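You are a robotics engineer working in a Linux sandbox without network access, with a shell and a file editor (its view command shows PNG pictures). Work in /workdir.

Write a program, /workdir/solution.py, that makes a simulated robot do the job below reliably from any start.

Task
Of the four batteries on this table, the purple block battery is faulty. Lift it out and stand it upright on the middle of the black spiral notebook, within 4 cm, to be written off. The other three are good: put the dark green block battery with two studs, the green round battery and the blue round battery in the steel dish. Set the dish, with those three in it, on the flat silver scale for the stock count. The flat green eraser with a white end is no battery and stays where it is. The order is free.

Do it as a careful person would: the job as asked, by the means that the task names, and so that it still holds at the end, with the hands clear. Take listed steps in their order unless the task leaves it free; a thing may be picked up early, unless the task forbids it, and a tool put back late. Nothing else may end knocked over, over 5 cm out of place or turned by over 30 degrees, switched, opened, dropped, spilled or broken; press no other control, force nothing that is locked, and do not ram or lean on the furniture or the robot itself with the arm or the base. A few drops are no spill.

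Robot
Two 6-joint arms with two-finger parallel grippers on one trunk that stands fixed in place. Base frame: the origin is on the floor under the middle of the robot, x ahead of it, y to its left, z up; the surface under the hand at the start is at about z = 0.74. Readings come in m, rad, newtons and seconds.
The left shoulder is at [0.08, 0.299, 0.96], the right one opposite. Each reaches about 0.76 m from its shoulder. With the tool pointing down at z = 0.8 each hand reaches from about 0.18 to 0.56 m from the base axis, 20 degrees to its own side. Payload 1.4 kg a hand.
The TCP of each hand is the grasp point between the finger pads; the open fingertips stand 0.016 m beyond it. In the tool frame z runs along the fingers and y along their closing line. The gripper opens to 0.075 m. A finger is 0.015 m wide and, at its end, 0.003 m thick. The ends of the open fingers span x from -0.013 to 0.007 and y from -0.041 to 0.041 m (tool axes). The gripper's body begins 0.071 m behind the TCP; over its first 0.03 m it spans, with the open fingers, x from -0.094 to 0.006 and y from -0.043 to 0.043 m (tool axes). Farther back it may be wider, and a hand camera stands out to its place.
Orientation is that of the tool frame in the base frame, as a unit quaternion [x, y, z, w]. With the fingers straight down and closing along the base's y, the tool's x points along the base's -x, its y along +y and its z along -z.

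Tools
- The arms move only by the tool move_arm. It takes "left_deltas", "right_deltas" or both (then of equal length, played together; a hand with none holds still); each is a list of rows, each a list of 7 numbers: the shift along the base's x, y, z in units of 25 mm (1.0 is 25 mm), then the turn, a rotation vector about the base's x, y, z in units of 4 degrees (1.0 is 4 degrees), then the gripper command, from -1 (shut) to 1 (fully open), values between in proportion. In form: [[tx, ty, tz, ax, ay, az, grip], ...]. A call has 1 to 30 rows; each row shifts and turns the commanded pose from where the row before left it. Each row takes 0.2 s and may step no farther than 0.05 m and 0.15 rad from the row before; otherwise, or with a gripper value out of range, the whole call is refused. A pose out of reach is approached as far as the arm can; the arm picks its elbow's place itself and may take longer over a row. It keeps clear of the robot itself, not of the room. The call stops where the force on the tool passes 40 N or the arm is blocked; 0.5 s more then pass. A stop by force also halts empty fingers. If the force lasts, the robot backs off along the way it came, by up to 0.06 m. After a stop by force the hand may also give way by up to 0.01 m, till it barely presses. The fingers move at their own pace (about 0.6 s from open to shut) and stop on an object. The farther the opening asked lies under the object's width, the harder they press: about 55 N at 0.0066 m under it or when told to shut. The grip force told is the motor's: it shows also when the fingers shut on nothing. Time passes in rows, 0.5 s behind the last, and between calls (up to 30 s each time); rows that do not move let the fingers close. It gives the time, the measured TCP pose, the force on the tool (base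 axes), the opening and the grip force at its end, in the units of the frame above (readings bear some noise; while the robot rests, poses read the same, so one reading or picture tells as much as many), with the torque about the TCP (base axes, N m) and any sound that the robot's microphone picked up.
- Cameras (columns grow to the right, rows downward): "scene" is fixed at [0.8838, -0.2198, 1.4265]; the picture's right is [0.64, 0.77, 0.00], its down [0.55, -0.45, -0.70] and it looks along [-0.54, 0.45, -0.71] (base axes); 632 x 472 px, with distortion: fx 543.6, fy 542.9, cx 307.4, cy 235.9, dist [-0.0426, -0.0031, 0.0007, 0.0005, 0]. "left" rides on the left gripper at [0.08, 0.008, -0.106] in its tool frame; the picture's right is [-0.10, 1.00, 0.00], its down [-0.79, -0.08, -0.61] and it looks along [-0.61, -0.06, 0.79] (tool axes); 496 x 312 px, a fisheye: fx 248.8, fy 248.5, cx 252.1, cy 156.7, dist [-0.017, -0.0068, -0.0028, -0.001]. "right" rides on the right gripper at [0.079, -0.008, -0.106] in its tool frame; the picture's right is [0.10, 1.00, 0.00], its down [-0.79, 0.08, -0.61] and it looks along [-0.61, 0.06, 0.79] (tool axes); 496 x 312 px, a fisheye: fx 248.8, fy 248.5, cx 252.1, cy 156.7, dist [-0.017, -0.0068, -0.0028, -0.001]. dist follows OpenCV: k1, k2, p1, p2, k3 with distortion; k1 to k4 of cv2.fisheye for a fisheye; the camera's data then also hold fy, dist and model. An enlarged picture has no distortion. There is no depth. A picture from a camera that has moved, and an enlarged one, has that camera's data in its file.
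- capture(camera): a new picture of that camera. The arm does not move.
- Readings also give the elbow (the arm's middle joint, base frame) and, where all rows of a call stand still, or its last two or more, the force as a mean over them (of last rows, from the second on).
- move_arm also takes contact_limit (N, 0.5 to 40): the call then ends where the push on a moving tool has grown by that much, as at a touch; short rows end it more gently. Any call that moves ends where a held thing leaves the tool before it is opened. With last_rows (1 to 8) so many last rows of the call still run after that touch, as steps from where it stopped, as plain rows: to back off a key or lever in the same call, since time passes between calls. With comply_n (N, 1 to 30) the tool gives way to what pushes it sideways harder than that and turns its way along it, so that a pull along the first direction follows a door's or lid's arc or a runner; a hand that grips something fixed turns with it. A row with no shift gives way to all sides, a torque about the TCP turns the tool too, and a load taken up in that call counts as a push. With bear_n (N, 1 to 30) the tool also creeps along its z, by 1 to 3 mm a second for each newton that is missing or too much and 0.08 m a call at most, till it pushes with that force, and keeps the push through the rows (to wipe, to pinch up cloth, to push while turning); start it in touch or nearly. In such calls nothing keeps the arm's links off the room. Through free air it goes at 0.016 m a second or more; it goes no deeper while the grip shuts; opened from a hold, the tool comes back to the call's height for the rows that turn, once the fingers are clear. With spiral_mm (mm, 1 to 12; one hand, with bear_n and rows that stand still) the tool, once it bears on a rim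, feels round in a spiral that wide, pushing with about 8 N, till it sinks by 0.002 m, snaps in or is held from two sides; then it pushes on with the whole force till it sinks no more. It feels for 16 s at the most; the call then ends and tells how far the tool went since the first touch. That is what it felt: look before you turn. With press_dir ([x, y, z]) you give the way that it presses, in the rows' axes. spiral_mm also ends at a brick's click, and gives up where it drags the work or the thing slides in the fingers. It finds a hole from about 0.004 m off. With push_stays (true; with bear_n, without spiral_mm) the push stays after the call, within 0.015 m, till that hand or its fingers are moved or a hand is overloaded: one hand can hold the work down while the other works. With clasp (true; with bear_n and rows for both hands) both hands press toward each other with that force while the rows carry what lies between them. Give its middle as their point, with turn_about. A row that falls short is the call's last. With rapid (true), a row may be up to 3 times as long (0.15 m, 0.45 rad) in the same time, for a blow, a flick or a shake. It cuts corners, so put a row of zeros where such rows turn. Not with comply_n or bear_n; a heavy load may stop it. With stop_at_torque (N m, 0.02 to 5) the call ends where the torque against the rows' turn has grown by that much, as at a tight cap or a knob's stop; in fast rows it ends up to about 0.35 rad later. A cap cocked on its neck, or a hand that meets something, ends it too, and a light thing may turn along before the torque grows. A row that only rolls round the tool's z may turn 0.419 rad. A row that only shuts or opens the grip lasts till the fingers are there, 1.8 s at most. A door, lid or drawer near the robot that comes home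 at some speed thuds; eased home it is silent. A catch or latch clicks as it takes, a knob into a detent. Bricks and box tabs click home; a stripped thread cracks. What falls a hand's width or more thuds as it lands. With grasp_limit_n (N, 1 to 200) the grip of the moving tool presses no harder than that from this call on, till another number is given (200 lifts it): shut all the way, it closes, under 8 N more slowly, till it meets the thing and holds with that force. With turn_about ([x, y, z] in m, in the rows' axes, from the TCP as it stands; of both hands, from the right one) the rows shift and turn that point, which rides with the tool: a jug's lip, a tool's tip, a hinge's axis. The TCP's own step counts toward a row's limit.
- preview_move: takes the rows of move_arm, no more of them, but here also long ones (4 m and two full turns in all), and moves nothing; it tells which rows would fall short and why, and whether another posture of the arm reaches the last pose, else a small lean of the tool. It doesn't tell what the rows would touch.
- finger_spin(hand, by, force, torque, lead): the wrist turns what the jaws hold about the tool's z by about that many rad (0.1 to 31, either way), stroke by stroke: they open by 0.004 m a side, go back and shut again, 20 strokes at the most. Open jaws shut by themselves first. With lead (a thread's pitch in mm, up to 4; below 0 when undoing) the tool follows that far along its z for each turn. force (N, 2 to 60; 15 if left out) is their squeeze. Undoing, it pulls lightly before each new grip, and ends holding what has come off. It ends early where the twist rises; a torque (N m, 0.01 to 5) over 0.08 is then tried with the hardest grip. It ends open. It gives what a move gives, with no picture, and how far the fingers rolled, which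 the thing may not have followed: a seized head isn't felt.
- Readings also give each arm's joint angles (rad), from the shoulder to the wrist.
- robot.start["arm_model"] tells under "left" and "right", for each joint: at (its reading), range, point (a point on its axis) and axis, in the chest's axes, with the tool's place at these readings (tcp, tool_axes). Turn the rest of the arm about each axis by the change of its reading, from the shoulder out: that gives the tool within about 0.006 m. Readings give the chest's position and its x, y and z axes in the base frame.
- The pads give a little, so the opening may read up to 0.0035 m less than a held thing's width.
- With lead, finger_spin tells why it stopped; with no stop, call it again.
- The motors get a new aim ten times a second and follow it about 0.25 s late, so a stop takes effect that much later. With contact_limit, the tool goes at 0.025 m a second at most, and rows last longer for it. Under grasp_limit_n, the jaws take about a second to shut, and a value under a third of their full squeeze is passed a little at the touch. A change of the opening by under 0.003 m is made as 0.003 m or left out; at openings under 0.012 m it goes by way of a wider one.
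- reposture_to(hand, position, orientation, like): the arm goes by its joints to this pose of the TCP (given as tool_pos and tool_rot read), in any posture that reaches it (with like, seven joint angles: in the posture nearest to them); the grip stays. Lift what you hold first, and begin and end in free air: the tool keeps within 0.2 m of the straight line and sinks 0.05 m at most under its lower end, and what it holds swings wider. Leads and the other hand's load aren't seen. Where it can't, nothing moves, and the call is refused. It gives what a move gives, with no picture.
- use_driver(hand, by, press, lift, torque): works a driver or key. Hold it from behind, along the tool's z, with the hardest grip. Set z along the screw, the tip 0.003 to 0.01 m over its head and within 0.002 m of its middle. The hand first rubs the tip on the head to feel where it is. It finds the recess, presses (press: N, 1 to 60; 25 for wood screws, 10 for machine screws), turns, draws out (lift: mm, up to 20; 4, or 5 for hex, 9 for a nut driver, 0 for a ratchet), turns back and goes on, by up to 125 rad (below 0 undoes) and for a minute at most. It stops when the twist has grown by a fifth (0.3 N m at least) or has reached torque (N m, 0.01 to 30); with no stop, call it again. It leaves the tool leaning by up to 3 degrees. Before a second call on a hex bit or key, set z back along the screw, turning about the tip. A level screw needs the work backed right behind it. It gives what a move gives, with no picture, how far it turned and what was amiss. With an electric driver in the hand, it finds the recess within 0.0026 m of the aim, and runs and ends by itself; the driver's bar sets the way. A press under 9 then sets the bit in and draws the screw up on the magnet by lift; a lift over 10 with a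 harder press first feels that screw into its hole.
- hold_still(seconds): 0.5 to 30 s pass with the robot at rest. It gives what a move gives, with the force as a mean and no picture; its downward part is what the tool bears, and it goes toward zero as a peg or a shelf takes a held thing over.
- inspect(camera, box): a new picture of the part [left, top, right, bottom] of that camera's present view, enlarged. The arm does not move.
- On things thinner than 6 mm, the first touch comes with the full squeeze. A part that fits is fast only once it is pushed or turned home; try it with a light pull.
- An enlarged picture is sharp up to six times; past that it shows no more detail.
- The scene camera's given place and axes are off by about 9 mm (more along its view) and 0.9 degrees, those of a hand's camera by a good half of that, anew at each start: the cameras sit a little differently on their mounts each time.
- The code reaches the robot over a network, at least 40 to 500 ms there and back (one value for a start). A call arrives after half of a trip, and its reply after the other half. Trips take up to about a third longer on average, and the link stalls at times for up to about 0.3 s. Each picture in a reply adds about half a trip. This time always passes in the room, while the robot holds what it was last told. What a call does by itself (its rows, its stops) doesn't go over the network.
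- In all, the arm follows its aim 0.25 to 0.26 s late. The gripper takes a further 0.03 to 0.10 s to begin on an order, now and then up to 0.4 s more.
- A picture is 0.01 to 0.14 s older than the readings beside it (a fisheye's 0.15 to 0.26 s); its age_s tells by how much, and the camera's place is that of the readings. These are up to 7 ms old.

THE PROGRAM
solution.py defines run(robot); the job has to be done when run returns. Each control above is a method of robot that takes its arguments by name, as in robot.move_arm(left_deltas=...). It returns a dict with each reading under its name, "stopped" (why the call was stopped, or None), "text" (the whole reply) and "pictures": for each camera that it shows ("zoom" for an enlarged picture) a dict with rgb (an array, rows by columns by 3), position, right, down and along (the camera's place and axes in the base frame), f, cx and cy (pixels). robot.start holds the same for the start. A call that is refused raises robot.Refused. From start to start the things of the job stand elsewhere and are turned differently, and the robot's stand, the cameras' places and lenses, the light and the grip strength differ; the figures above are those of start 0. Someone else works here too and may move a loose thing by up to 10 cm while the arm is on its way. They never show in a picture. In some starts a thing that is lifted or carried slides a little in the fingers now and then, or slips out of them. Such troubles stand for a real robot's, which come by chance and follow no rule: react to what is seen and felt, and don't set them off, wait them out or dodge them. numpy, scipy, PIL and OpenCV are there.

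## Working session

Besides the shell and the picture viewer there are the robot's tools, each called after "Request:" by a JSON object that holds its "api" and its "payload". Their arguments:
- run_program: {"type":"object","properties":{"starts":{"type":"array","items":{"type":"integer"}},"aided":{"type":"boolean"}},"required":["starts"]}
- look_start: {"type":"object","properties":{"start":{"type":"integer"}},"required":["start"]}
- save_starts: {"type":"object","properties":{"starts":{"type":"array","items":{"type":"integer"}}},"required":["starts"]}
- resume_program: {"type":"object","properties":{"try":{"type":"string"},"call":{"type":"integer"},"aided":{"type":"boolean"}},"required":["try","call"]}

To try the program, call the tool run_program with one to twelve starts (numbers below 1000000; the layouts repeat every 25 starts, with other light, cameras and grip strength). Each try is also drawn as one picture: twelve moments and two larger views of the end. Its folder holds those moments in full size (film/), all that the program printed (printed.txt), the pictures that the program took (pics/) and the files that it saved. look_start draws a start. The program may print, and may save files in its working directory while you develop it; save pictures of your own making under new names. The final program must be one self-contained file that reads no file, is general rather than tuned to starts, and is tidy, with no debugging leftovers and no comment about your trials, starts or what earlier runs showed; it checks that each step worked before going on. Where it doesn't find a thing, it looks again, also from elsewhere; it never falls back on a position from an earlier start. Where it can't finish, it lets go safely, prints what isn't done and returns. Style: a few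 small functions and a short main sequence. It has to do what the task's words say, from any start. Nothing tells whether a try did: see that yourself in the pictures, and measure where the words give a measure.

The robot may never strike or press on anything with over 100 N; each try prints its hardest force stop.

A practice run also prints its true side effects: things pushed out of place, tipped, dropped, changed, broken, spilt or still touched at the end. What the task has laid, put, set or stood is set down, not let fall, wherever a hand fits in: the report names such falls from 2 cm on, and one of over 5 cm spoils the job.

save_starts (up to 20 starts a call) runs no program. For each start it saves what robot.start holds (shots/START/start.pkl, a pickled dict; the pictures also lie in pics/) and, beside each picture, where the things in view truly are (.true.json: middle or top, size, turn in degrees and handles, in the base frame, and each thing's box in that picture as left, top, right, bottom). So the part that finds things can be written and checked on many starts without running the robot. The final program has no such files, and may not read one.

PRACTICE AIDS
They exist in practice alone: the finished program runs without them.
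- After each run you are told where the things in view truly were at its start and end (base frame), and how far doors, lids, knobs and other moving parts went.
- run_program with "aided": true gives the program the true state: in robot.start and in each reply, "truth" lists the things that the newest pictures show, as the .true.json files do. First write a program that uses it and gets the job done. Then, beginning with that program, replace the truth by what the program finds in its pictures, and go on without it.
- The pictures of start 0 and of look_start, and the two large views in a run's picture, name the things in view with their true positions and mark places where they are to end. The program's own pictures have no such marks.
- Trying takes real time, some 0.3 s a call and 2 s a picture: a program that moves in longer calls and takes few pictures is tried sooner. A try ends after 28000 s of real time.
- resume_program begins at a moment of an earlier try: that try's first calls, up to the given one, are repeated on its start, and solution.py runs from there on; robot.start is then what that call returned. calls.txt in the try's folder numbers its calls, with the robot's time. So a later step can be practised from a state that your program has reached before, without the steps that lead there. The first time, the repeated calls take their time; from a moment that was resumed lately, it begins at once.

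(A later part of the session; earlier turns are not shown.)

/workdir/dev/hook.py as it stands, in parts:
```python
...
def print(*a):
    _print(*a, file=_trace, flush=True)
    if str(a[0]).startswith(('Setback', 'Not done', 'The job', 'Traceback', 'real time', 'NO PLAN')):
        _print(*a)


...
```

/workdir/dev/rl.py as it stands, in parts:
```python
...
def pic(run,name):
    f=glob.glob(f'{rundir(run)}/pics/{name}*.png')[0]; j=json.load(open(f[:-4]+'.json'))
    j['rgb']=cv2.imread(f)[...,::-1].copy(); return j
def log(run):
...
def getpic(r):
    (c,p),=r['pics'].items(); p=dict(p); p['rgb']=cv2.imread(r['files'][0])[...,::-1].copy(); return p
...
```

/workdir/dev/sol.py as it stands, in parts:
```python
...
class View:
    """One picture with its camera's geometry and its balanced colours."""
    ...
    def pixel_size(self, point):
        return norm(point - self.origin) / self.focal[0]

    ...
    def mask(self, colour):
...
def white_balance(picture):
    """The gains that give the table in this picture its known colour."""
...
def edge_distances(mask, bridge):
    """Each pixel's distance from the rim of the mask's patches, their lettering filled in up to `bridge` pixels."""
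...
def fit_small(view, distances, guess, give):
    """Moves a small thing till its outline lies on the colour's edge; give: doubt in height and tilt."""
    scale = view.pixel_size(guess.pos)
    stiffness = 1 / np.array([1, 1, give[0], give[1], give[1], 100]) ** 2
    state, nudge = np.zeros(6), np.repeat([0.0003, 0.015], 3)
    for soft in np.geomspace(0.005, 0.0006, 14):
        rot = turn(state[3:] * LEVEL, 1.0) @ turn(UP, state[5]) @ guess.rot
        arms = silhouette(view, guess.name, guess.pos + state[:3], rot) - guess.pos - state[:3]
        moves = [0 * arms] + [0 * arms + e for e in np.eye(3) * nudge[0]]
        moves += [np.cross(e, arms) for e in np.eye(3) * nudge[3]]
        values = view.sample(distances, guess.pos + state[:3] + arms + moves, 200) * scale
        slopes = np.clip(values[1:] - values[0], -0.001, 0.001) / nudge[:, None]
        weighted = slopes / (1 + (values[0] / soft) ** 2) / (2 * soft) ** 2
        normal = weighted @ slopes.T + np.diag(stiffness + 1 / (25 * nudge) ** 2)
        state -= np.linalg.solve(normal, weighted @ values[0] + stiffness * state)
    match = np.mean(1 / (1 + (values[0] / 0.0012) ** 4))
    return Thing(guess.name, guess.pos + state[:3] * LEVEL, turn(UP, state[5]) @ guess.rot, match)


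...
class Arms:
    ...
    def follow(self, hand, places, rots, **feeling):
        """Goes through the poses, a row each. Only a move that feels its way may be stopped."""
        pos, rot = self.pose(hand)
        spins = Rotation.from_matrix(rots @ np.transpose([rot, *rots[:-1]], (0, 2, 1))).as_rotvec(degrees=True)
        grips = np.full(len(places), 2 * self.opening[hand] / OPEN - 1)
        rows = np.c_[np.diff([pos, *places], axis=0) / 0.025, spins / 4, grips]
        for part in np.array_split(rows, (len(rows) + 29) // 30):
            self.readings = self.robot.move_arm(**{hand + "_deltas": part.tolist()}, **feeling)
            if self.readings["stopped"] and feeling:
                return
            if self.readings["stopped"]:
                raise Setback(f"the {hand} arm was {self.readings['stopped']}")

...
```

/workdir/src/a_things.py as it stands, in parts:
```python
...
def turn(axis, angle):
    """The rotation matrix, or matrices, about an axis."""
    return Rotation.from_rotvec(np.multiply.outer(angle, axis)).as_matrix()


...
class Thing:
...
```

```bash
cd /workdir && grep -E "PLAN|Setback|LINE UP|CLOSE|GRIPPED|SET DOWN|purple" runs/011_start10/trace.txt | grep -v TRUE | cut -c1-210 | tail -n +100 | awk '!s[$0]++' | head -50; grep TRUE runs/011_start10/trace.txt | grep -o "purple [^;]*" | uniq | head -30
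```

```text
      purple block battery [ 0.355  -0.1483  0.7484] yaw -113 m 0.96 LYING z=[-0.9  0.4 -0. ]
PLAN purple block battery left pos [ 0.3425 -0.1429  0.7583] z [ 0.65 -0.28 -0.71] y [0.4  0.92 0.  ] gap 0.058 -> [0.4041 0.1973 0.7892] z [ 0.35  0.61 -0.71] y [ 0.87 -0.5   0.  ] notebook cost 7.8 5.4s
Setback: the left hand's camera does not show the purple block battery
      purple block battery [ 0.3549 -0.1482  0.7484] yaw -113 m 0.96 LYING z=[-0.9  0.4 -0. ]
PLAN purple block battery right pos [ 0.3476 -0.1451  0.758 ] z [ 0.  0. -1.] y [0.4  0.92 0.  ] gap 0.058 -> [ 0.3552 -0.1436  0.758 ] z [ 0.  0. -1.] y [0.8 0.6 0. ] None cost 9.8 5.7s
      purple block battery [ 0.3576 -0.1483  0.7484] yaw -114 m 0.92 LYING z=[-0.9  0.4 -0. ]
LINE UP purple block battery [ 0.3549 -0.1482  0.7484] yaw -114 m 0.92 LYING z=[-0.9  0.4 -0. ] offset [0.0007 0.0027 0.    ] mount [ 0.0017 -0.0002  0.0135]
PLAN purple block battery right pos [ 0.3476 -0.145   0.758 ] z [ 0.  0. -1.] y [0.41 0.91 0.  ] gap 0.058 -> [ 0.3553 -0.1435  0.758 ] z [ 0.  0. -1.] y [0.81 0.59 0.  ] None cost 9.8 4.2s
CLOSE purple block battery [ 0.3549 -0.1482  0.7484] yaw -114 m 0.93 LYING z=[-0.9  0.4 -0. ] offset [-0.0006  0.0022  0.    ]
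GRIPPED purple block battery err [ 0.0018 -0.0005 -0.0024]
SET DOWN miss -0.0025 xy [ 0.0011  0.0006 -0.0025]
      purple block battery [ 0.36   -0.1458  0.7484] yaw -144 m 0.96 LYING z=[-0.6  0.8 -0. ]
PLAN purple block battery left pos [ 0.3521 -0.1347  0.7583] z [ 0.41 -0.57 -0.71] y [0.81 0.58 0.  ] gap 0.058 -> [0.4044 0.1973 0.7892] z [ 0.35  0.61 -0.71] y [ 0.87 -0.5   0.  ] notebook cost 7.8 8.8s
      purple block battery [ 0.3574 -0.1508  0.7484] yaw -138 m 0.58 LYING z=[-0.7  0.7 -0. ]
LINE UP purple block battery [ 0.36   -0.1458  0.7484] yaw -138 m 0.58 LYING z=[-0.7  0.7 -0. ] offset [-0.0017  0.0449  0.    ] mount [ 0.0026  0.005  -0.0078]
PLAN purple block battery left pos [ 0.3508 -0.1357  0.7583] z [ 0.48 -0.52 -0.71] y [0.74 0.67 0.  ] gap 0.058 -> [0.4044 0.1973 0.7892] z [ 0.35  0.61 -0.71] y [ 0.87 -0.5   0.  ] notebook cost 7.9 2.9s
CLOSE purple block battery [ 0.36   -0.1458  0.7484] yaw -143 m 0.54 LYING z=[-0.6  0.8 -0. ] offset [-0.0022  0.0414  0.    ]
CLOSE purple block battery [ 0.36   -0.1458  0.7484] yaw -131 m 0.55 LYING z=[-0.8  0.7 -0. ] offset [-0.005   0.0479  0.    ]
CLOSE purple block battery [ 0.36   -0.1458  0.7484] yaw -149 m 0.50 LYING z=[-0.5  0.9 -0. ] offset [-0.0074  0.037   0.    ]
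Setback: the fingers do not get down round the purple block battery
PLAN purple block battery right pos [ 0.3553 -0.1393  0.758 ] z [ 0.  0. -1.] y [-0.81 -0.58  0.  ] gap 0.058 -> [ 0.2592 -0.142   0.758 ] z [ 0.  0. -1.] y [-0.99 -0.1   0.  ] None cost 9.8 9.1s
      purple block battery [ 0.354  -0.1448  0.7484] yaw 36 m 0.98 LYING z=[ 0.6 -0.8  0. ]
LINE UP purple block battery [ 0.36   -0.1458  0.7484] yaw 36 m 0.98 LYING z=[ 0.6 -0.8  0. ] offset [0.0054 0.0012 0.    ] mount [ 0.0015 -0.0015  0.0131]
PLAN purple block battery right pos [ 0.3647 -0.1523  0.758 ] z [ 0.  0. -1.] y [-0.81 -0.59  0.  ] gap 0.058 -> [ 0.3092 -0.142   0.758 ] z [ 0.  0. -1.] y [0.99 0.1  0.  ] None cost 9.8 6.6s
CLOSE purple block battery [ 0.36   -0.1458  0.7484] yaw 36 m 1.00 LYING z=[ 0.6 -0.8  0. ] offset [0.0044 0.0017 0.    ]
GRIPPED purple block battery err [-0.0011 -0.001  -0.0031]
SET DOWN miss -0.0029 xy [ 0.0001  0.001  -0.0029]
      purple block battery [ 0.3069 -0.1461  0.7484] yaw -173 m 0.97 LYING z=[-0.1  1.  -0. ]
PLAN dish right pos [ 0.444  -0.0948  0.7742] z [ 0.23  0.07 -0.97] y [-0.92 -0.3  -0.24] gap 0.035 -> [ 0.4806 -0.3153  0.7922] z [ 0.22 -0.11 -0.97] y [-0.86  0.44 -0.24] scale cost 0.7 0.7s
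LINE UP dish [ 0.5145 -0.0719  0.761 ] yaw 0 m 0.79 offset [0.0044 0.0009 0.    ] mount [ 0.0018 -0.0018  0.0132]
PLAN dish right pos [ 0.444  -0.0948  0.7742] z [ 0.23  0.07 -0.97] y [-0.92 -0.3  -0.24] gap 0.035 -> [ 0.4806 -0.3153  0.7922] z [ 0.22 -0.11 -0.97] y [-0.86  0.44 -0.24] scale cost 0.7 0.4s
LINE UP dish [ 0.5145 -0.0719  0.761 ] yaw 0 m 0.76 offset [0.003  0.0025 0.    ] mount [ 0.0018 -0.0018  0.0132]
GRIPPED dish err [0.0041 0.0002 0.0007]
SET DOWN miss 0.0035 xy [ 0.0075 -0.0008  0.0035]
      purple block battery [ 0.3071 -0.146   0.7484] yaw -173 m 0.97 LYING z=[-0.1  1.  -0. ]
Not done: the purple block battery is not seen on or in the notebook
purple [0.281, -0.056, 0.764] t0
purple [0.376, 0.212, 0.761] t90
purple [0.257, -0.153, 0.748] t90
purple [0.352, -0.149, 0.748] t90
purple [0.358, -0.146, 0.748] t90
purple [0.306, -0.149, 0.748] t90
```

```bash
cd /workdir && cat dev/t_show.py; cat dev/t_lying.py; ls runs/011_start10; grep -n -B3 -A3 "LINE UP purple" runs/011_start10/trace.txt | grep -E "inspect|capture|LINE UP" | cut -c1-150; grep -n -B6 "does not show" runs/011_start10/trace.txt | cut -c1-200
```

```text
"""t_show.py run call call ...: pictures with colour masks."""
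from rl import *
run=sys.argv[1]; L=log(run); ims=[]
gains={c:S.white_balance(pic(run,'000_'+c)) for c in('scene','left','right')}; print(gains)
for i in map(int,sys.argv[2:]):
    n,k,r=L[i-1]; p=getpic(r); v=S.View(p,gains[k['camera']]); im=p['rgb'].copy()
    for c,col in(('green',(255,0,0)),('blue',(255,255,0)),('purple',(0,255,0))):
        cv2.drawContours(im,cv2.findContours(v.mask(c),cv2.RETR_LIST,cv2.CHAIN_APPROX_NONE)[0],-1,col,1)
    cv2.putText(im,str(i),(3,15),0,.5,(255,0,0),1); ims.append(im)
sheet(ims,3)
from t_plan import *
rng=np.random.default_rng(int(sys.argv[1]))
for s in range(int(sys.argv[1]),25,2):
  for rep in range(2):
    b=bench(s); th=b.things; a,nb=th[S.PURPLE].pos,th[S.NOTEBOOK].pos
    while True:
        u=rng.choice([0,.5,1]); p=a+(nb-a)*u+rng.normal(size=3)*.025; rest=S.resting_turns(S.PURPLE)[rng.choice([1,1,2])]
        rot=S.turn(S.UP,rng.uniform(0,6.3))@rest; fl=S.floor_at(th,p); t=S.Thing(S.PURPLE,S.at_level(p,fl+abs(rot[2])@S.HALF[S.PURPLE]),rot)
        if S.room(S.others(th,S.PURPLE),S.placed(S.body_shape(t),t.pos,t.rot),fl)>.003 and p[0]>.21: break
    th[S.PURPLE]=t; G=S.GOAL; t0=time.time()
    tries={n:0 if n==S.PURPLE else 99 for n in G}; line=''
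    for k in range(4):
        plan=S.next_plan(b,tries)
        if not plan: break
        hold,spot,goal,cost=plan; t1=b.things[S.PURPLE]; pos,r=hold.at(t1.pos,t1.rot); p2,r2=hold.at(spot.pos,spot.rot)
        line+=f' | {hold.hand[0]}{"" if goal else " RELAY"} {np.degrees(np.arccos(min(1,-r[2,2]))):.0f}°->{np.degrees(np.arccos(min(1,-r2[2,2]))):.0f}° w{hold.width*1e3:.0f} c{cost:.1f}'
        b.things=S.moved(b.things,spot)
    print(s,u,t.pos,t.rot[:,2].round(1),line,'' if S.is_done(b.things,S.PURPLE) else 'FAIL','%.0fs'%(time.time()-t0),flush=True)
calls.txt
film
film.png
log.pkl
pics
printed.txt
solution.py
trace.txt
96:LINE UP purple block battery [ 0.2841 -0.0542  0.7625] yaw -46 m 0.99 offset [0.0111 0.0272 0.    ] mount [ 0.0034  0.0047 -0.0078]
447-  #212 inspect {'camera': 'left', 'box': [189, 0, 324, 135]}
450:LINE UP purple block battery [0.3818 0.2107 0.7614] yaw 9 m 0.98 LYING z=[ 0.2 -1.   0. ] offset [0.0017 0.0059 0.    ] mount [ 0.0024  0.003  -0.
453-  #214 capture {'camera': 'left'}
455-  #215 inspect {'camera': 'left', 'box': [173, 18, 310, 154]}
458:LINE UP purple block battery [0.3818 0.2107 0.7614] yaw -170 m 0.93 LYING z=[-0.2  1.  -0. ] offset [0.0048 0.0124 0.    ] mount [ 0.0045  0.0033 
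461-  #217 capture {'camera': 'left'}
463-  #218 inspect {'camera': 'left', 'box': [184, 0, 317, 133]}
466:LINE UP purple block battery [0.3818 0.2107 0.7614] yaw 9 m 0.97 LYING z=[ 0.2 -1.   0. ] offset [0.0009 0.0045 0.    ] mount [ 0.0024  0.0034 -0.
572-  #267 inspect {'camera': 'right', 'box': [176, 42, 320, 186]}
575:LINE UP purple block battery [ 0.2601 -0.15    0.7484] yaw -55 m 0.97 LYING z=[-0.8 -0.6 -0. ] offset [0.0037 0.0029 0.    ] mount [ 0.0012 -0.000
713-  #329 inspect {'camera': 'right', 'box': [178, 32, 323, 177]}
716:LINE UP purple block battery [ 0.3549 -0.1482  0.7484] yaw -114 m 0.92 LYING z=[-0.9  0.4 -0. ] offset [0.0007 0.0027 0.    ] mount [ 0.0017 -0.00
775-  #366 inspect {'camera': 'left', 'box': [173, 0, 307, 134]}
778:LINE UP purple block battery [ 0.36   -0.1458  0.7484] yaw -138 m 0.58 LYING z=[-0.7  0.7 -0. ] offset [-0.0017  0.0449  0.    ] mount [ 0.0026  0
853-  #416 inspect {'camera': 'right', 'box': [180, 14, 330, 164]}
856:LINE UP purple block battery [ 0.36   -0.1458  0.7484] yaw 36 m 0.98 LYING z=[ 0.6 -0.8  0. ] offset [0.0054 0.0012 0.    ] mount [ 0.0015 -0.0015
680-  #316 l n=20 d=[ 400.5 -146.6  -87.6] g=1.00 -> t=582.2 [0.4374, 0.4096, 0.856] F[-5.7, -0.9, 1.9] gap 0.0750  
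681-  #317 l n=19 d=[-126.  -581.3   38.7] g=1.00 -> t=586.7 [0.3128, -0.1708, 0.8993] F[-2.1, 8.7, -0.2] gap 0.0750  
682-  #318 capture {'camera': 'left'}
683-      TRUE purple [0.352, -0.149, 0.748] t90; notebook [0.405, 0.209, 0.746] t0; green [0.506, -0.051, 0.778] t0; steel [0.512, -0.071, 0.761] t0; aa [0.533, -0.092, 0.761] t13; aa [0.481, -0.071,
684-  #319 inspect {'camera': 'left', 'box': [188, 0, 306, 117]}
685-  seen by left
686:Setback: the left hand's camera does not show the purple block battery
```

```bash
cd /workdir/dev && python3 t_show.py 011_start10 211 212 215 218 318 319 365 366 416 && grep -n -A8 "LINE UP purple block battery \[ 0.36   -0.1458  0.7484\] yaw -138" ../runs/011_start10/trace.txt | cut -c1-160 | grep -v TRUE
```

```text
{'scene': array([1.0451, 1.0888, 1.1667]), 'left': array([1.0891, 1.0888, 1.125 ]), 'right': array([1.0476, 1.076 , 1.125 ])}
778:LINE UP purple block battery [ 0.36   -0.1458  0.7484] yaw -138 m 0.58 LYING z=[-0.7  0.7 -0. ] offset [-0.0017  0.0449  0.    ] mount [ 0.0026  0.005  -0.0
779-PLAN purple block battery left pos [ 0.3508 -0.1357  0.7583] z [ 0.48 -0.52 -0.71] y [0.74 0.67 0.  ] gap 0.058 -> [0.4044 0.1973 0.7892] z [ 0.35  0.61 -0.
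780-  #367 l n=3 d=[ 18.2 -36.1   0. ] g=0.54 -> t=692.1 [0.354, -0.1819, 0.8491] F[-2.7, 8.0, 1.6] gap 0.0580  
781-  #368 l n=6 d=[ -1.5   1.3 -28. ] g=0.54 12-> t=694.0 [0.3541, -0.1822, 0.8239] F[-0.4, 1.3, 1.2] gap 0.0580  
782-  #369 l n=6 d=[ -1.6   1.6 -28. ] g=0.54 12-> t=695.9 [0.3517, -0.1816, 0.7964] F[-1.1, 2.8, 2.7] gap 0.0580  
783-  #370 l n=2 d=[ 0.8  1.  -7.6] g=0.54 12-> t=697.0 [0.3521, -0.1801, 0.7874] F[-1.1, 1.7, 1.3] gap 0.0580  
784-  #371 capture {'camera': 'left'}
786-  #372 inspect {'camera': 'left', 'box': [182, 34, 303, 155]}
```

View /workdir/dev/v.png

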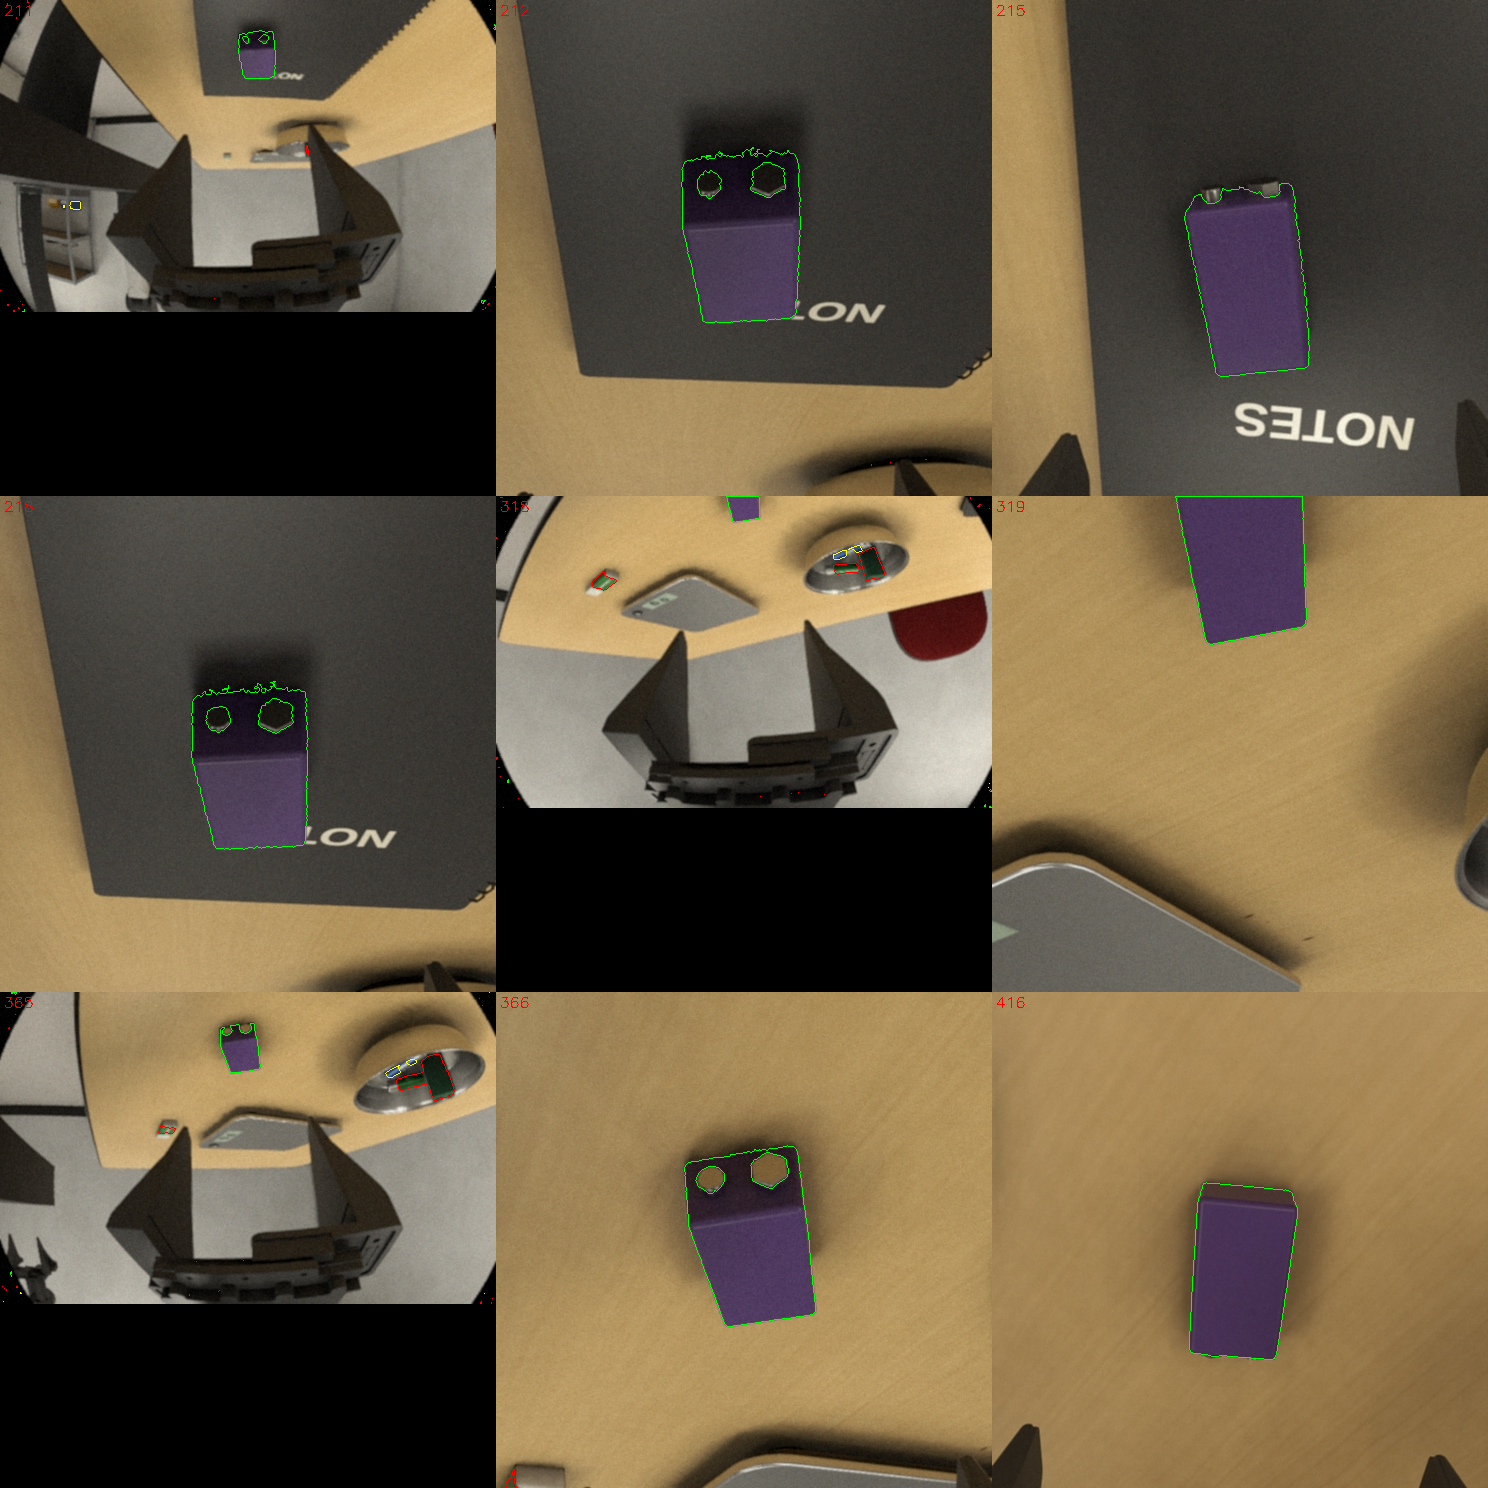

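```bash
cd /workdir && sed -n 784,835p runs/011_start10/trace.txt | grep -v TRUE | cut -c1-170
```

```text
  #371 capture {'camera': 'left'}
  #372 inspect {'camera': 'left', 'box': [182, 34, 303, 155]}
CLOSE purple block battery [ 0.36   -0.1458  0.7484] yaw -143 m 0.54 LYING z=[-0.6  0.8 -0. ] offset [-0.0022  0.0414  0.    ]
  #373 l n=2 d=[2.  3.8 0. ] g=0.54 -> t=698.6 [0.3533, -0.1781, 0.7847] F[1.6, -1.3, 1.2] gap 0.0580  
  #374 l n=5 d=[  0.8   1.8 -20.4] g=0.54 12-> t=700.3 [0.3544, -0.1774, 0.774] F[-1.5, 1.6, 5.4] gap 0.0580  
  #375 l n=2 d=[-0.3  1.1 -9.7] g=0.54 12-> t=701.4 [0.355, -0.1774, 0.7728] F[-3.4, 4.7, 9.6] gap 0.0580  
  #376 l n=12 d=[0. 0. 0.] g=0.54 B-> t=704.5 [0.3549, -0.1774, 0.7731] F[-2.5, 2.7, 8.9] gap 0.0580  
  #377 l n=12 d=[0. 0. 0.] g=0.54 B-> t=707.6 [0.3548, -0.1774, 0.7738] F[-0.5, 1.5, 6.0] gap 0.0580  
  #378 l n=1 d=[-0. -0. 15.] g=0.54 -> t=708.5 [0.3548, -0.1775, 0.775] F[2.2, -5.1, -0.5] gap 0.0580  
  #379 l n=1 d=[-0.   0.1 13.8] g=0.54 -> t=709.4 [0.3504, -0.1698, 0.7766] F[-1.4, 3.0, -1.6] gap 0.0580  
  #380 l n=2 d=[ 4.4 -7.6 12.2] g=0.54 -> t=710.5 [0.3552, -0.1746, 0.7882] F[-2.0, 1.9, -1.5] gap 0.0580  
  #381 l n=1 d=[-1.1 -1.7  0.6] g=0.54 -> t=711.3 [0.355, -0.1758, 0.789] F[-0.4, 0.7, -3.8] gap 0.0580  
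  #382 capture {'camera': 'left'}
  #383 inspect {'camera': 'left', 'box': [181, 32, 302, 153]}
CLOSE purple block battery [ 0.36   -0.1458  0.7484] yaw -131 m 0.55 LYING z=[-0.8  0.7 -0. ] offset [-0.005   0.0479  0.    ]
  #384 l n=5 d=[-0.3 -9.   0. ] g=0.54 -> t=713.6 [0.3576, -0.1899, 0.8046] F[-2.5, 5.8, 1.5] gap 0.0580  
  #385 l n=1 d=[-2.9  5.1  0. ] g=0.54 -> t=714.5 [0.3547, -0.1843, 0.8022] F[-2.0, 2.2, 0.2] gap 0.0580  
  #386 l n=6 d=[ -0.   -0.5 -28. ] g=0.54 12-> t=716.4 [0.355, -0.1851, 0.7761] F[-0.4, 3.1, 1.3] gap 0.0580  
  #387 l n=3 d=[ -0.3   0.3 -11.8] g=0.54 12-> t=717.6 [0.3561, -0.1852, 0.7743] F[-1.8, 1.7, 7.6] gap 0.0578  
  #388 l n=12 d=[0. 0. 0.] g=0.54 B-> t=720.7 [0.3557, -0.1853, 0.7741] F[-2.3, 1.7, 7.8] gap 0.0578  
  #389 l n=12 d=[0. 0. 0.] g=0.54 B-> t=723.8 [0.3556, -0.1854, 0.7745] F[-1.9, 1.4, 5.7] gap 0.0578  
  #390 l n=1 d=[ 0.   0.  14.3] g=0.54 -> t=724.7 [0.3564, -0.1852, 0.7758] F[0.5, -1.4, 0.0] gap 0.0580  
  #391 l n=1 d=[-0.8 -0.2 13. ] g=0.54 -> t=725.6 [0.3536, -0.1827, 0.7775] F[3.2, -6.2, -3.9] gap 0.0580  
  #392 l n=1 d=[ 2.  -2.7 11.3] g=0.54 -> t=726.5 [0.3544, -0.1841, 0.7892] F[-0.3, -0.7, -3.4] gap 0.0580  
  #393 l n=1 d=[ 0.3 -0.7  0. ] g=0.54 -> t=727.4 [0.3545, -0.1846, 0.7893] F[1.7, -1.3, -1.8] gap 0.0580  
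  #394 capture {'camera': 'left'}
  #395 inspect {'camera': 'left', 'box': [182, 31, 303, 151]}
CLOSE purple block battery [ 0.36   -0.1458  0.7484] yaw -149 m 0.50 LYING z=[-0.5  0.9 -0. ] offset [-0.0074  0.037   0.    ]
  #396 l n=7 d=[ 5.9 13.5  0. ] g=0.54 -> t=730.0 [0.36, -0.1754, 0.7915] F[2.7, -4.9, -2.0] gap 0.0580  
  #397 l n=1 d=[0.4 4.3 0. ] g=0.54 -> t=730.9 [0.3603, -0.172, 0.7918] F[2.5, -4.4, -2.8] gap 0.0580  
  #398 l n=6 d=[  0.1   0.9 -27.5] g=0.54 12-> t=732.8 [0.361, -0.1739, 0.7781] F[-1.2, 0.9, 1.9] gap 0.0580  
  #399 l n=3 d=[ -0.6   2.8 -13.8] g=0.54 12-> t=734.1 [0.3606, -0.1728, 0.7737] F[-2.1, 1.6, 6.8] gap 0.0580  
  #400 l n=12 d=[0. 0. 0.] g=0.54 B-> t=737.1 [0.3606, -0.1729, 0.7732] F[-3.3, 4.9, 8.0] gap 0.0580  
  #401 l n=12 d=[0. 0. 0.] g=0.54 B-> t=740.2 [0.3607, -0.1729, 0.7736] F[-2.6, 3.0, 6.2] gap 0.0580  
  #402 l n=2 d=[ 0.  -0.  15.2] g=0.54 -> t=741.3 [0.361, -0.173, 0.7751] F[0.9, -2.5, -0.5] gap 0.0580  
  #403 l n=1 d=[-0.3  0.1 13.7] g=0.54 -> t=742.3 [0.3581, -0.1677, 0.7777] F[2.0, -5.0, -3.8] gap 0.0580  
  #404 l n=1 d=[ 2.6 -5.2 11.1] g=0.54 -> t=743.2 [0.36, -0.1694, 0.7874] F[2.2, -2.4, -3.1] gap 0.0580  
Setback: the fingers do not get down round the purple block battery
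  #405 l n=2 d=[ 0. -0. 25.] g=0.54 -> t=744.5 [0.3604, -0.1706, 0.8138] F[0.7, -1.3, -3.0] gap 0.0580  
  #406 l n=2 d=[-0.4  1.2 29.6] g=0.54 -> t=745.5 [0.3601, -0.1698, 0.8427] F[0.6, -1.5, -2.0] gap 0.0580  
  #407 l n=20 d=[ 87.2 600.   25. ] g=0.54 -> t=750.2 [0.4518, 0.4278, 0.8758] F[3.6, 0.0, -1.6] gap 0.0580  
  #408 l n=19 d=[-407.9  129.1   72.2] g=0.54 -> t=754.7 [0.0417, 0.5612, 0.9478] F[-0.4, 3.9, 1.8] gap 0.0580  
  #409 capture {'camera': 'scene'}
  #410 inspect {'camera': 'scene', 'box': [151, 226, 210, 285]}
  #411 inspect {'camera': 'scene', 'box': [251, 318, 321, 388]}
  #412 inspect {'camera': 'scene', 'box': [222, 328, 293, 399]}
  #413 inspect {'camera': 'scene', 'box': [241, 256, 305, 319]}
  seen by scene
```

```bash
cd /workdir/dev && python3 t_show.py 011_start10 371 372 $(grep -A60 "#372" ../runs/011_start10/trace.txt | grep -E "(inspect|capture).*left" | sed -n 2,5p | grep -o "#[0-9]*" | tr -d '#')
```

```text
{'scene': array([1.0451, 1.0888, 1.1667]), 'left': array([1.0891, 1.0888, 1.125 ]), 'right': array([1.0476, 1.076 , 1.125 ])}
```

View /workdir/dev/v.png

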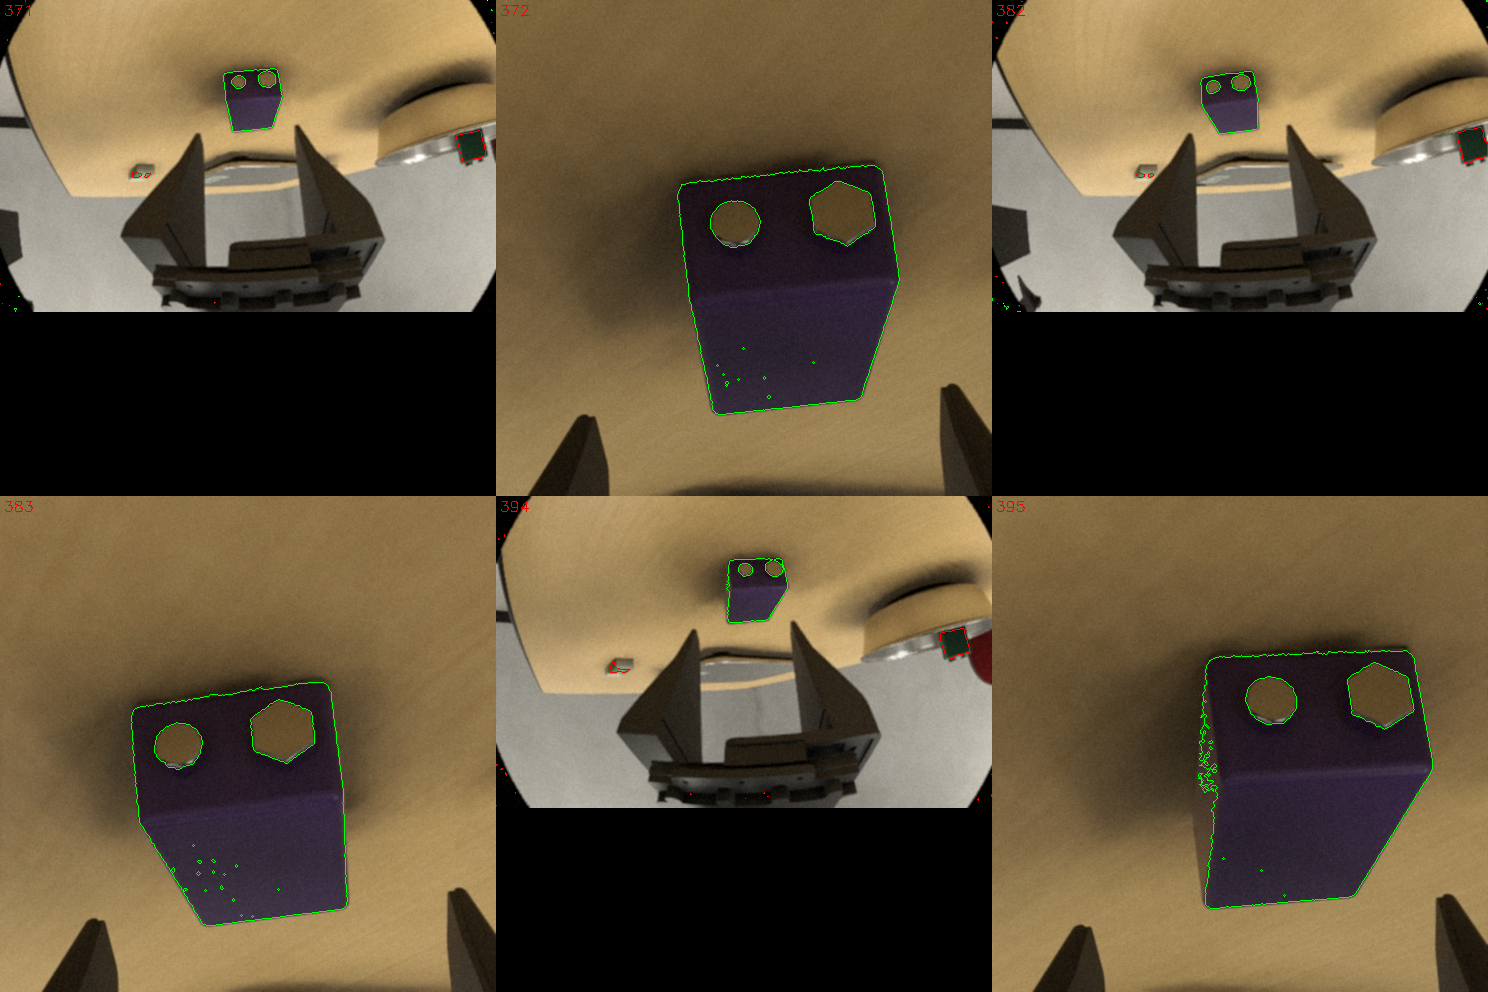

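```bash
cd /workdir/dev && cat > t_refit.py <<'EOF'
from rl import *
import inspect as I
src=I.getsource(S.fit_small).replace("return Thing(","STATE[:]=state; return Thing(")
S.STATE=np.zeros(6); exec(src,S.__dict__)
run='011_start10'; L=log(run)
gains={c:S.white_balance(pic(run,'000_'+c)) for c in('scene','left','right')}
for i,off in((366,(-.0043,.0399,0)),(372,(-.0017,.0449,0)),(383,(-.0022,.0414,0)),(395,(-.005,.0479,0))):
    n,k,r=L[i-1]; p=getpic(r); mv=[x for x in L[:i] if x[0]=='move_arm'][-1][2]
    rot=S.Rotation.from_quat(mv['left_tool_rot']).as_matrix()
    print(i,mv['left_joint angles'])
    v=S.View(p,gains['left'],np.array(off)+rot@[.0026,.005,-.0078])
    t=S.Thing(S.PURPLE,np.array([.36,-.1458,.7484]),S.turn(S.UP,np.radians(-144))@S.turn([1,0,0],np.pi/2))
    d=S.edge_distances(v.mask('purple'),.003/v.pixel_size(t.pos))
    for give in((.0025,.035),(.01,.035),(.0025,.1),(.01,.1),(.03,.3)):
        f=S.fit_small(v,d,t,give); print('  ',give,round(f.match,2),(S.STATE[:3]*1e3).round(1),np.degrees(S.STATE[3:]).round(1))
EOF
python3 t_refit.py; cd ..; grep -h "GRIPPED" runs/01[01]_*/trace.txt | awk '{n=$2" "$3; gsub(/[\[\]]/," "); print n, $NF}' | sort -k1,2 -k3n | awk '{a[$1" "$2]=a[$1" "$2]" "int($3*1000+100.5)-100} END{for(k in a) print k":"a[k]}'
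```

```text
366 [1.03, 0.597, 0.0, 1.759, 0.002, 1.625, 0.063]
   (0.0025, 0.035) 0.58 [-2.6 -5.1  2.9] [ 0.3 -0.7  6.3]
   (0.01, 0.035) 0.99 [-13.1  13.   18.9] [-2.5 -0.5  1.1]
   (0.0025, 0.1) 0.57 [-1.9 -6.3  3.1] [-2.9 -4.2  6.9]
   (0.01, 0.1) 0.99 [-11.9  11.   17.5] [-3.7 -1.8  1.6]
   (0.03, 0.3) 0.99 [-12.   11.1  17.7] [-3.8 -1.9  1.5]
372 [1.059, 0.853, 0.0, 1.566, -0.049, 1.731, 0.162]
   (0.0025, 0.035) 0.54 [0.5 3.4 2.8] [-1.1  0.7  0.9]
   (0.01, 0.035) 0.99 [-12.1  23.1  15.6] [-3.3 -0.2  1.2]
   (0.0025, 0.1) 0.55 [3.6 3.9 2.2] [-4.6  4.1 -9.8]
   (0.01, 0.1) 1.0 [-11.8  22.5  15.4] [-4.6  0.4  0.9]
   (0.03, 0.3) 1.0 [-11.8  22.5  15.4] [-4.7  0.4  0.8]
383 [1.031, 0.838, 0.0, 1.592, -0.072, 1.641, 0.073]
   (0.0025, 0.035) 0.55 [ 2.8 -6.6  1.5] [ 0.4 -0.6 13.1]
   (0.01, 0.035) 0.99 [-12.3  19.3  17.5] [-3.  -0.5  1. ]
   (0.0025, 0.1) 0.55 [ 3.3 -7.5  1.1] [ 1.  -1.8 13.5]
   (0.01, 0.1) 0.98 [-11.6  18.6  17.2] [-3.5 -1.4  1.9]
   (0.03, 0.3) 0.98 [-11.9  18.8  17.4] [-4.1 -0.4  1.1]
395 [1.079, 0.878, 0.0, 1.503, 0.012, 1.824, 0.26]
   (0.0025, 0.035) 0.5 [ 2.5 10.8  2.7] [-1.3  1.  -4.9]
   (0.01, 0.035) 0.86 [-15.5  25.3  16. ] [-1.8 -0.7  3.3]
   (0.0025, 0.1) 0.52 [ 3.1 10.2  1.9] [-2.1  4.2 -5.3]
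   (0.01, 0.1) 0.92 [-13.3  23.2  15. ] [-5.1 -0.7  1.4]
   (0.03, 0.3) 0.92 [-13.3  23.3  15.1] [-5.2 -0.6  1.5]
purple block: -11 -6 -3 -3 -2 -2 -2 -2 -2 -2 -1 -1 -1 -1 -1 -1 0 0 0 0 1 1 2 3 4 4 6
green round: -5 -5 -3 -3 -2 -2 -2 -2 -2 -2 -2 -1 -1 -1 -1 1 3 4 5
green block: -4 -2 -1 -1 -1 -1 0 0 0 1 1 1 1 2 2 3 3 3
dish err: 0 0 0 1 1 1 1 1 1 2 3 3 4 4 5 5 6 7
blue round: -7 -5 -5 -4 -4 -3 -3 -3 -3 -3 -3 -3 -3 -2 -2 -2 -2 -1 0 0 1 1
```

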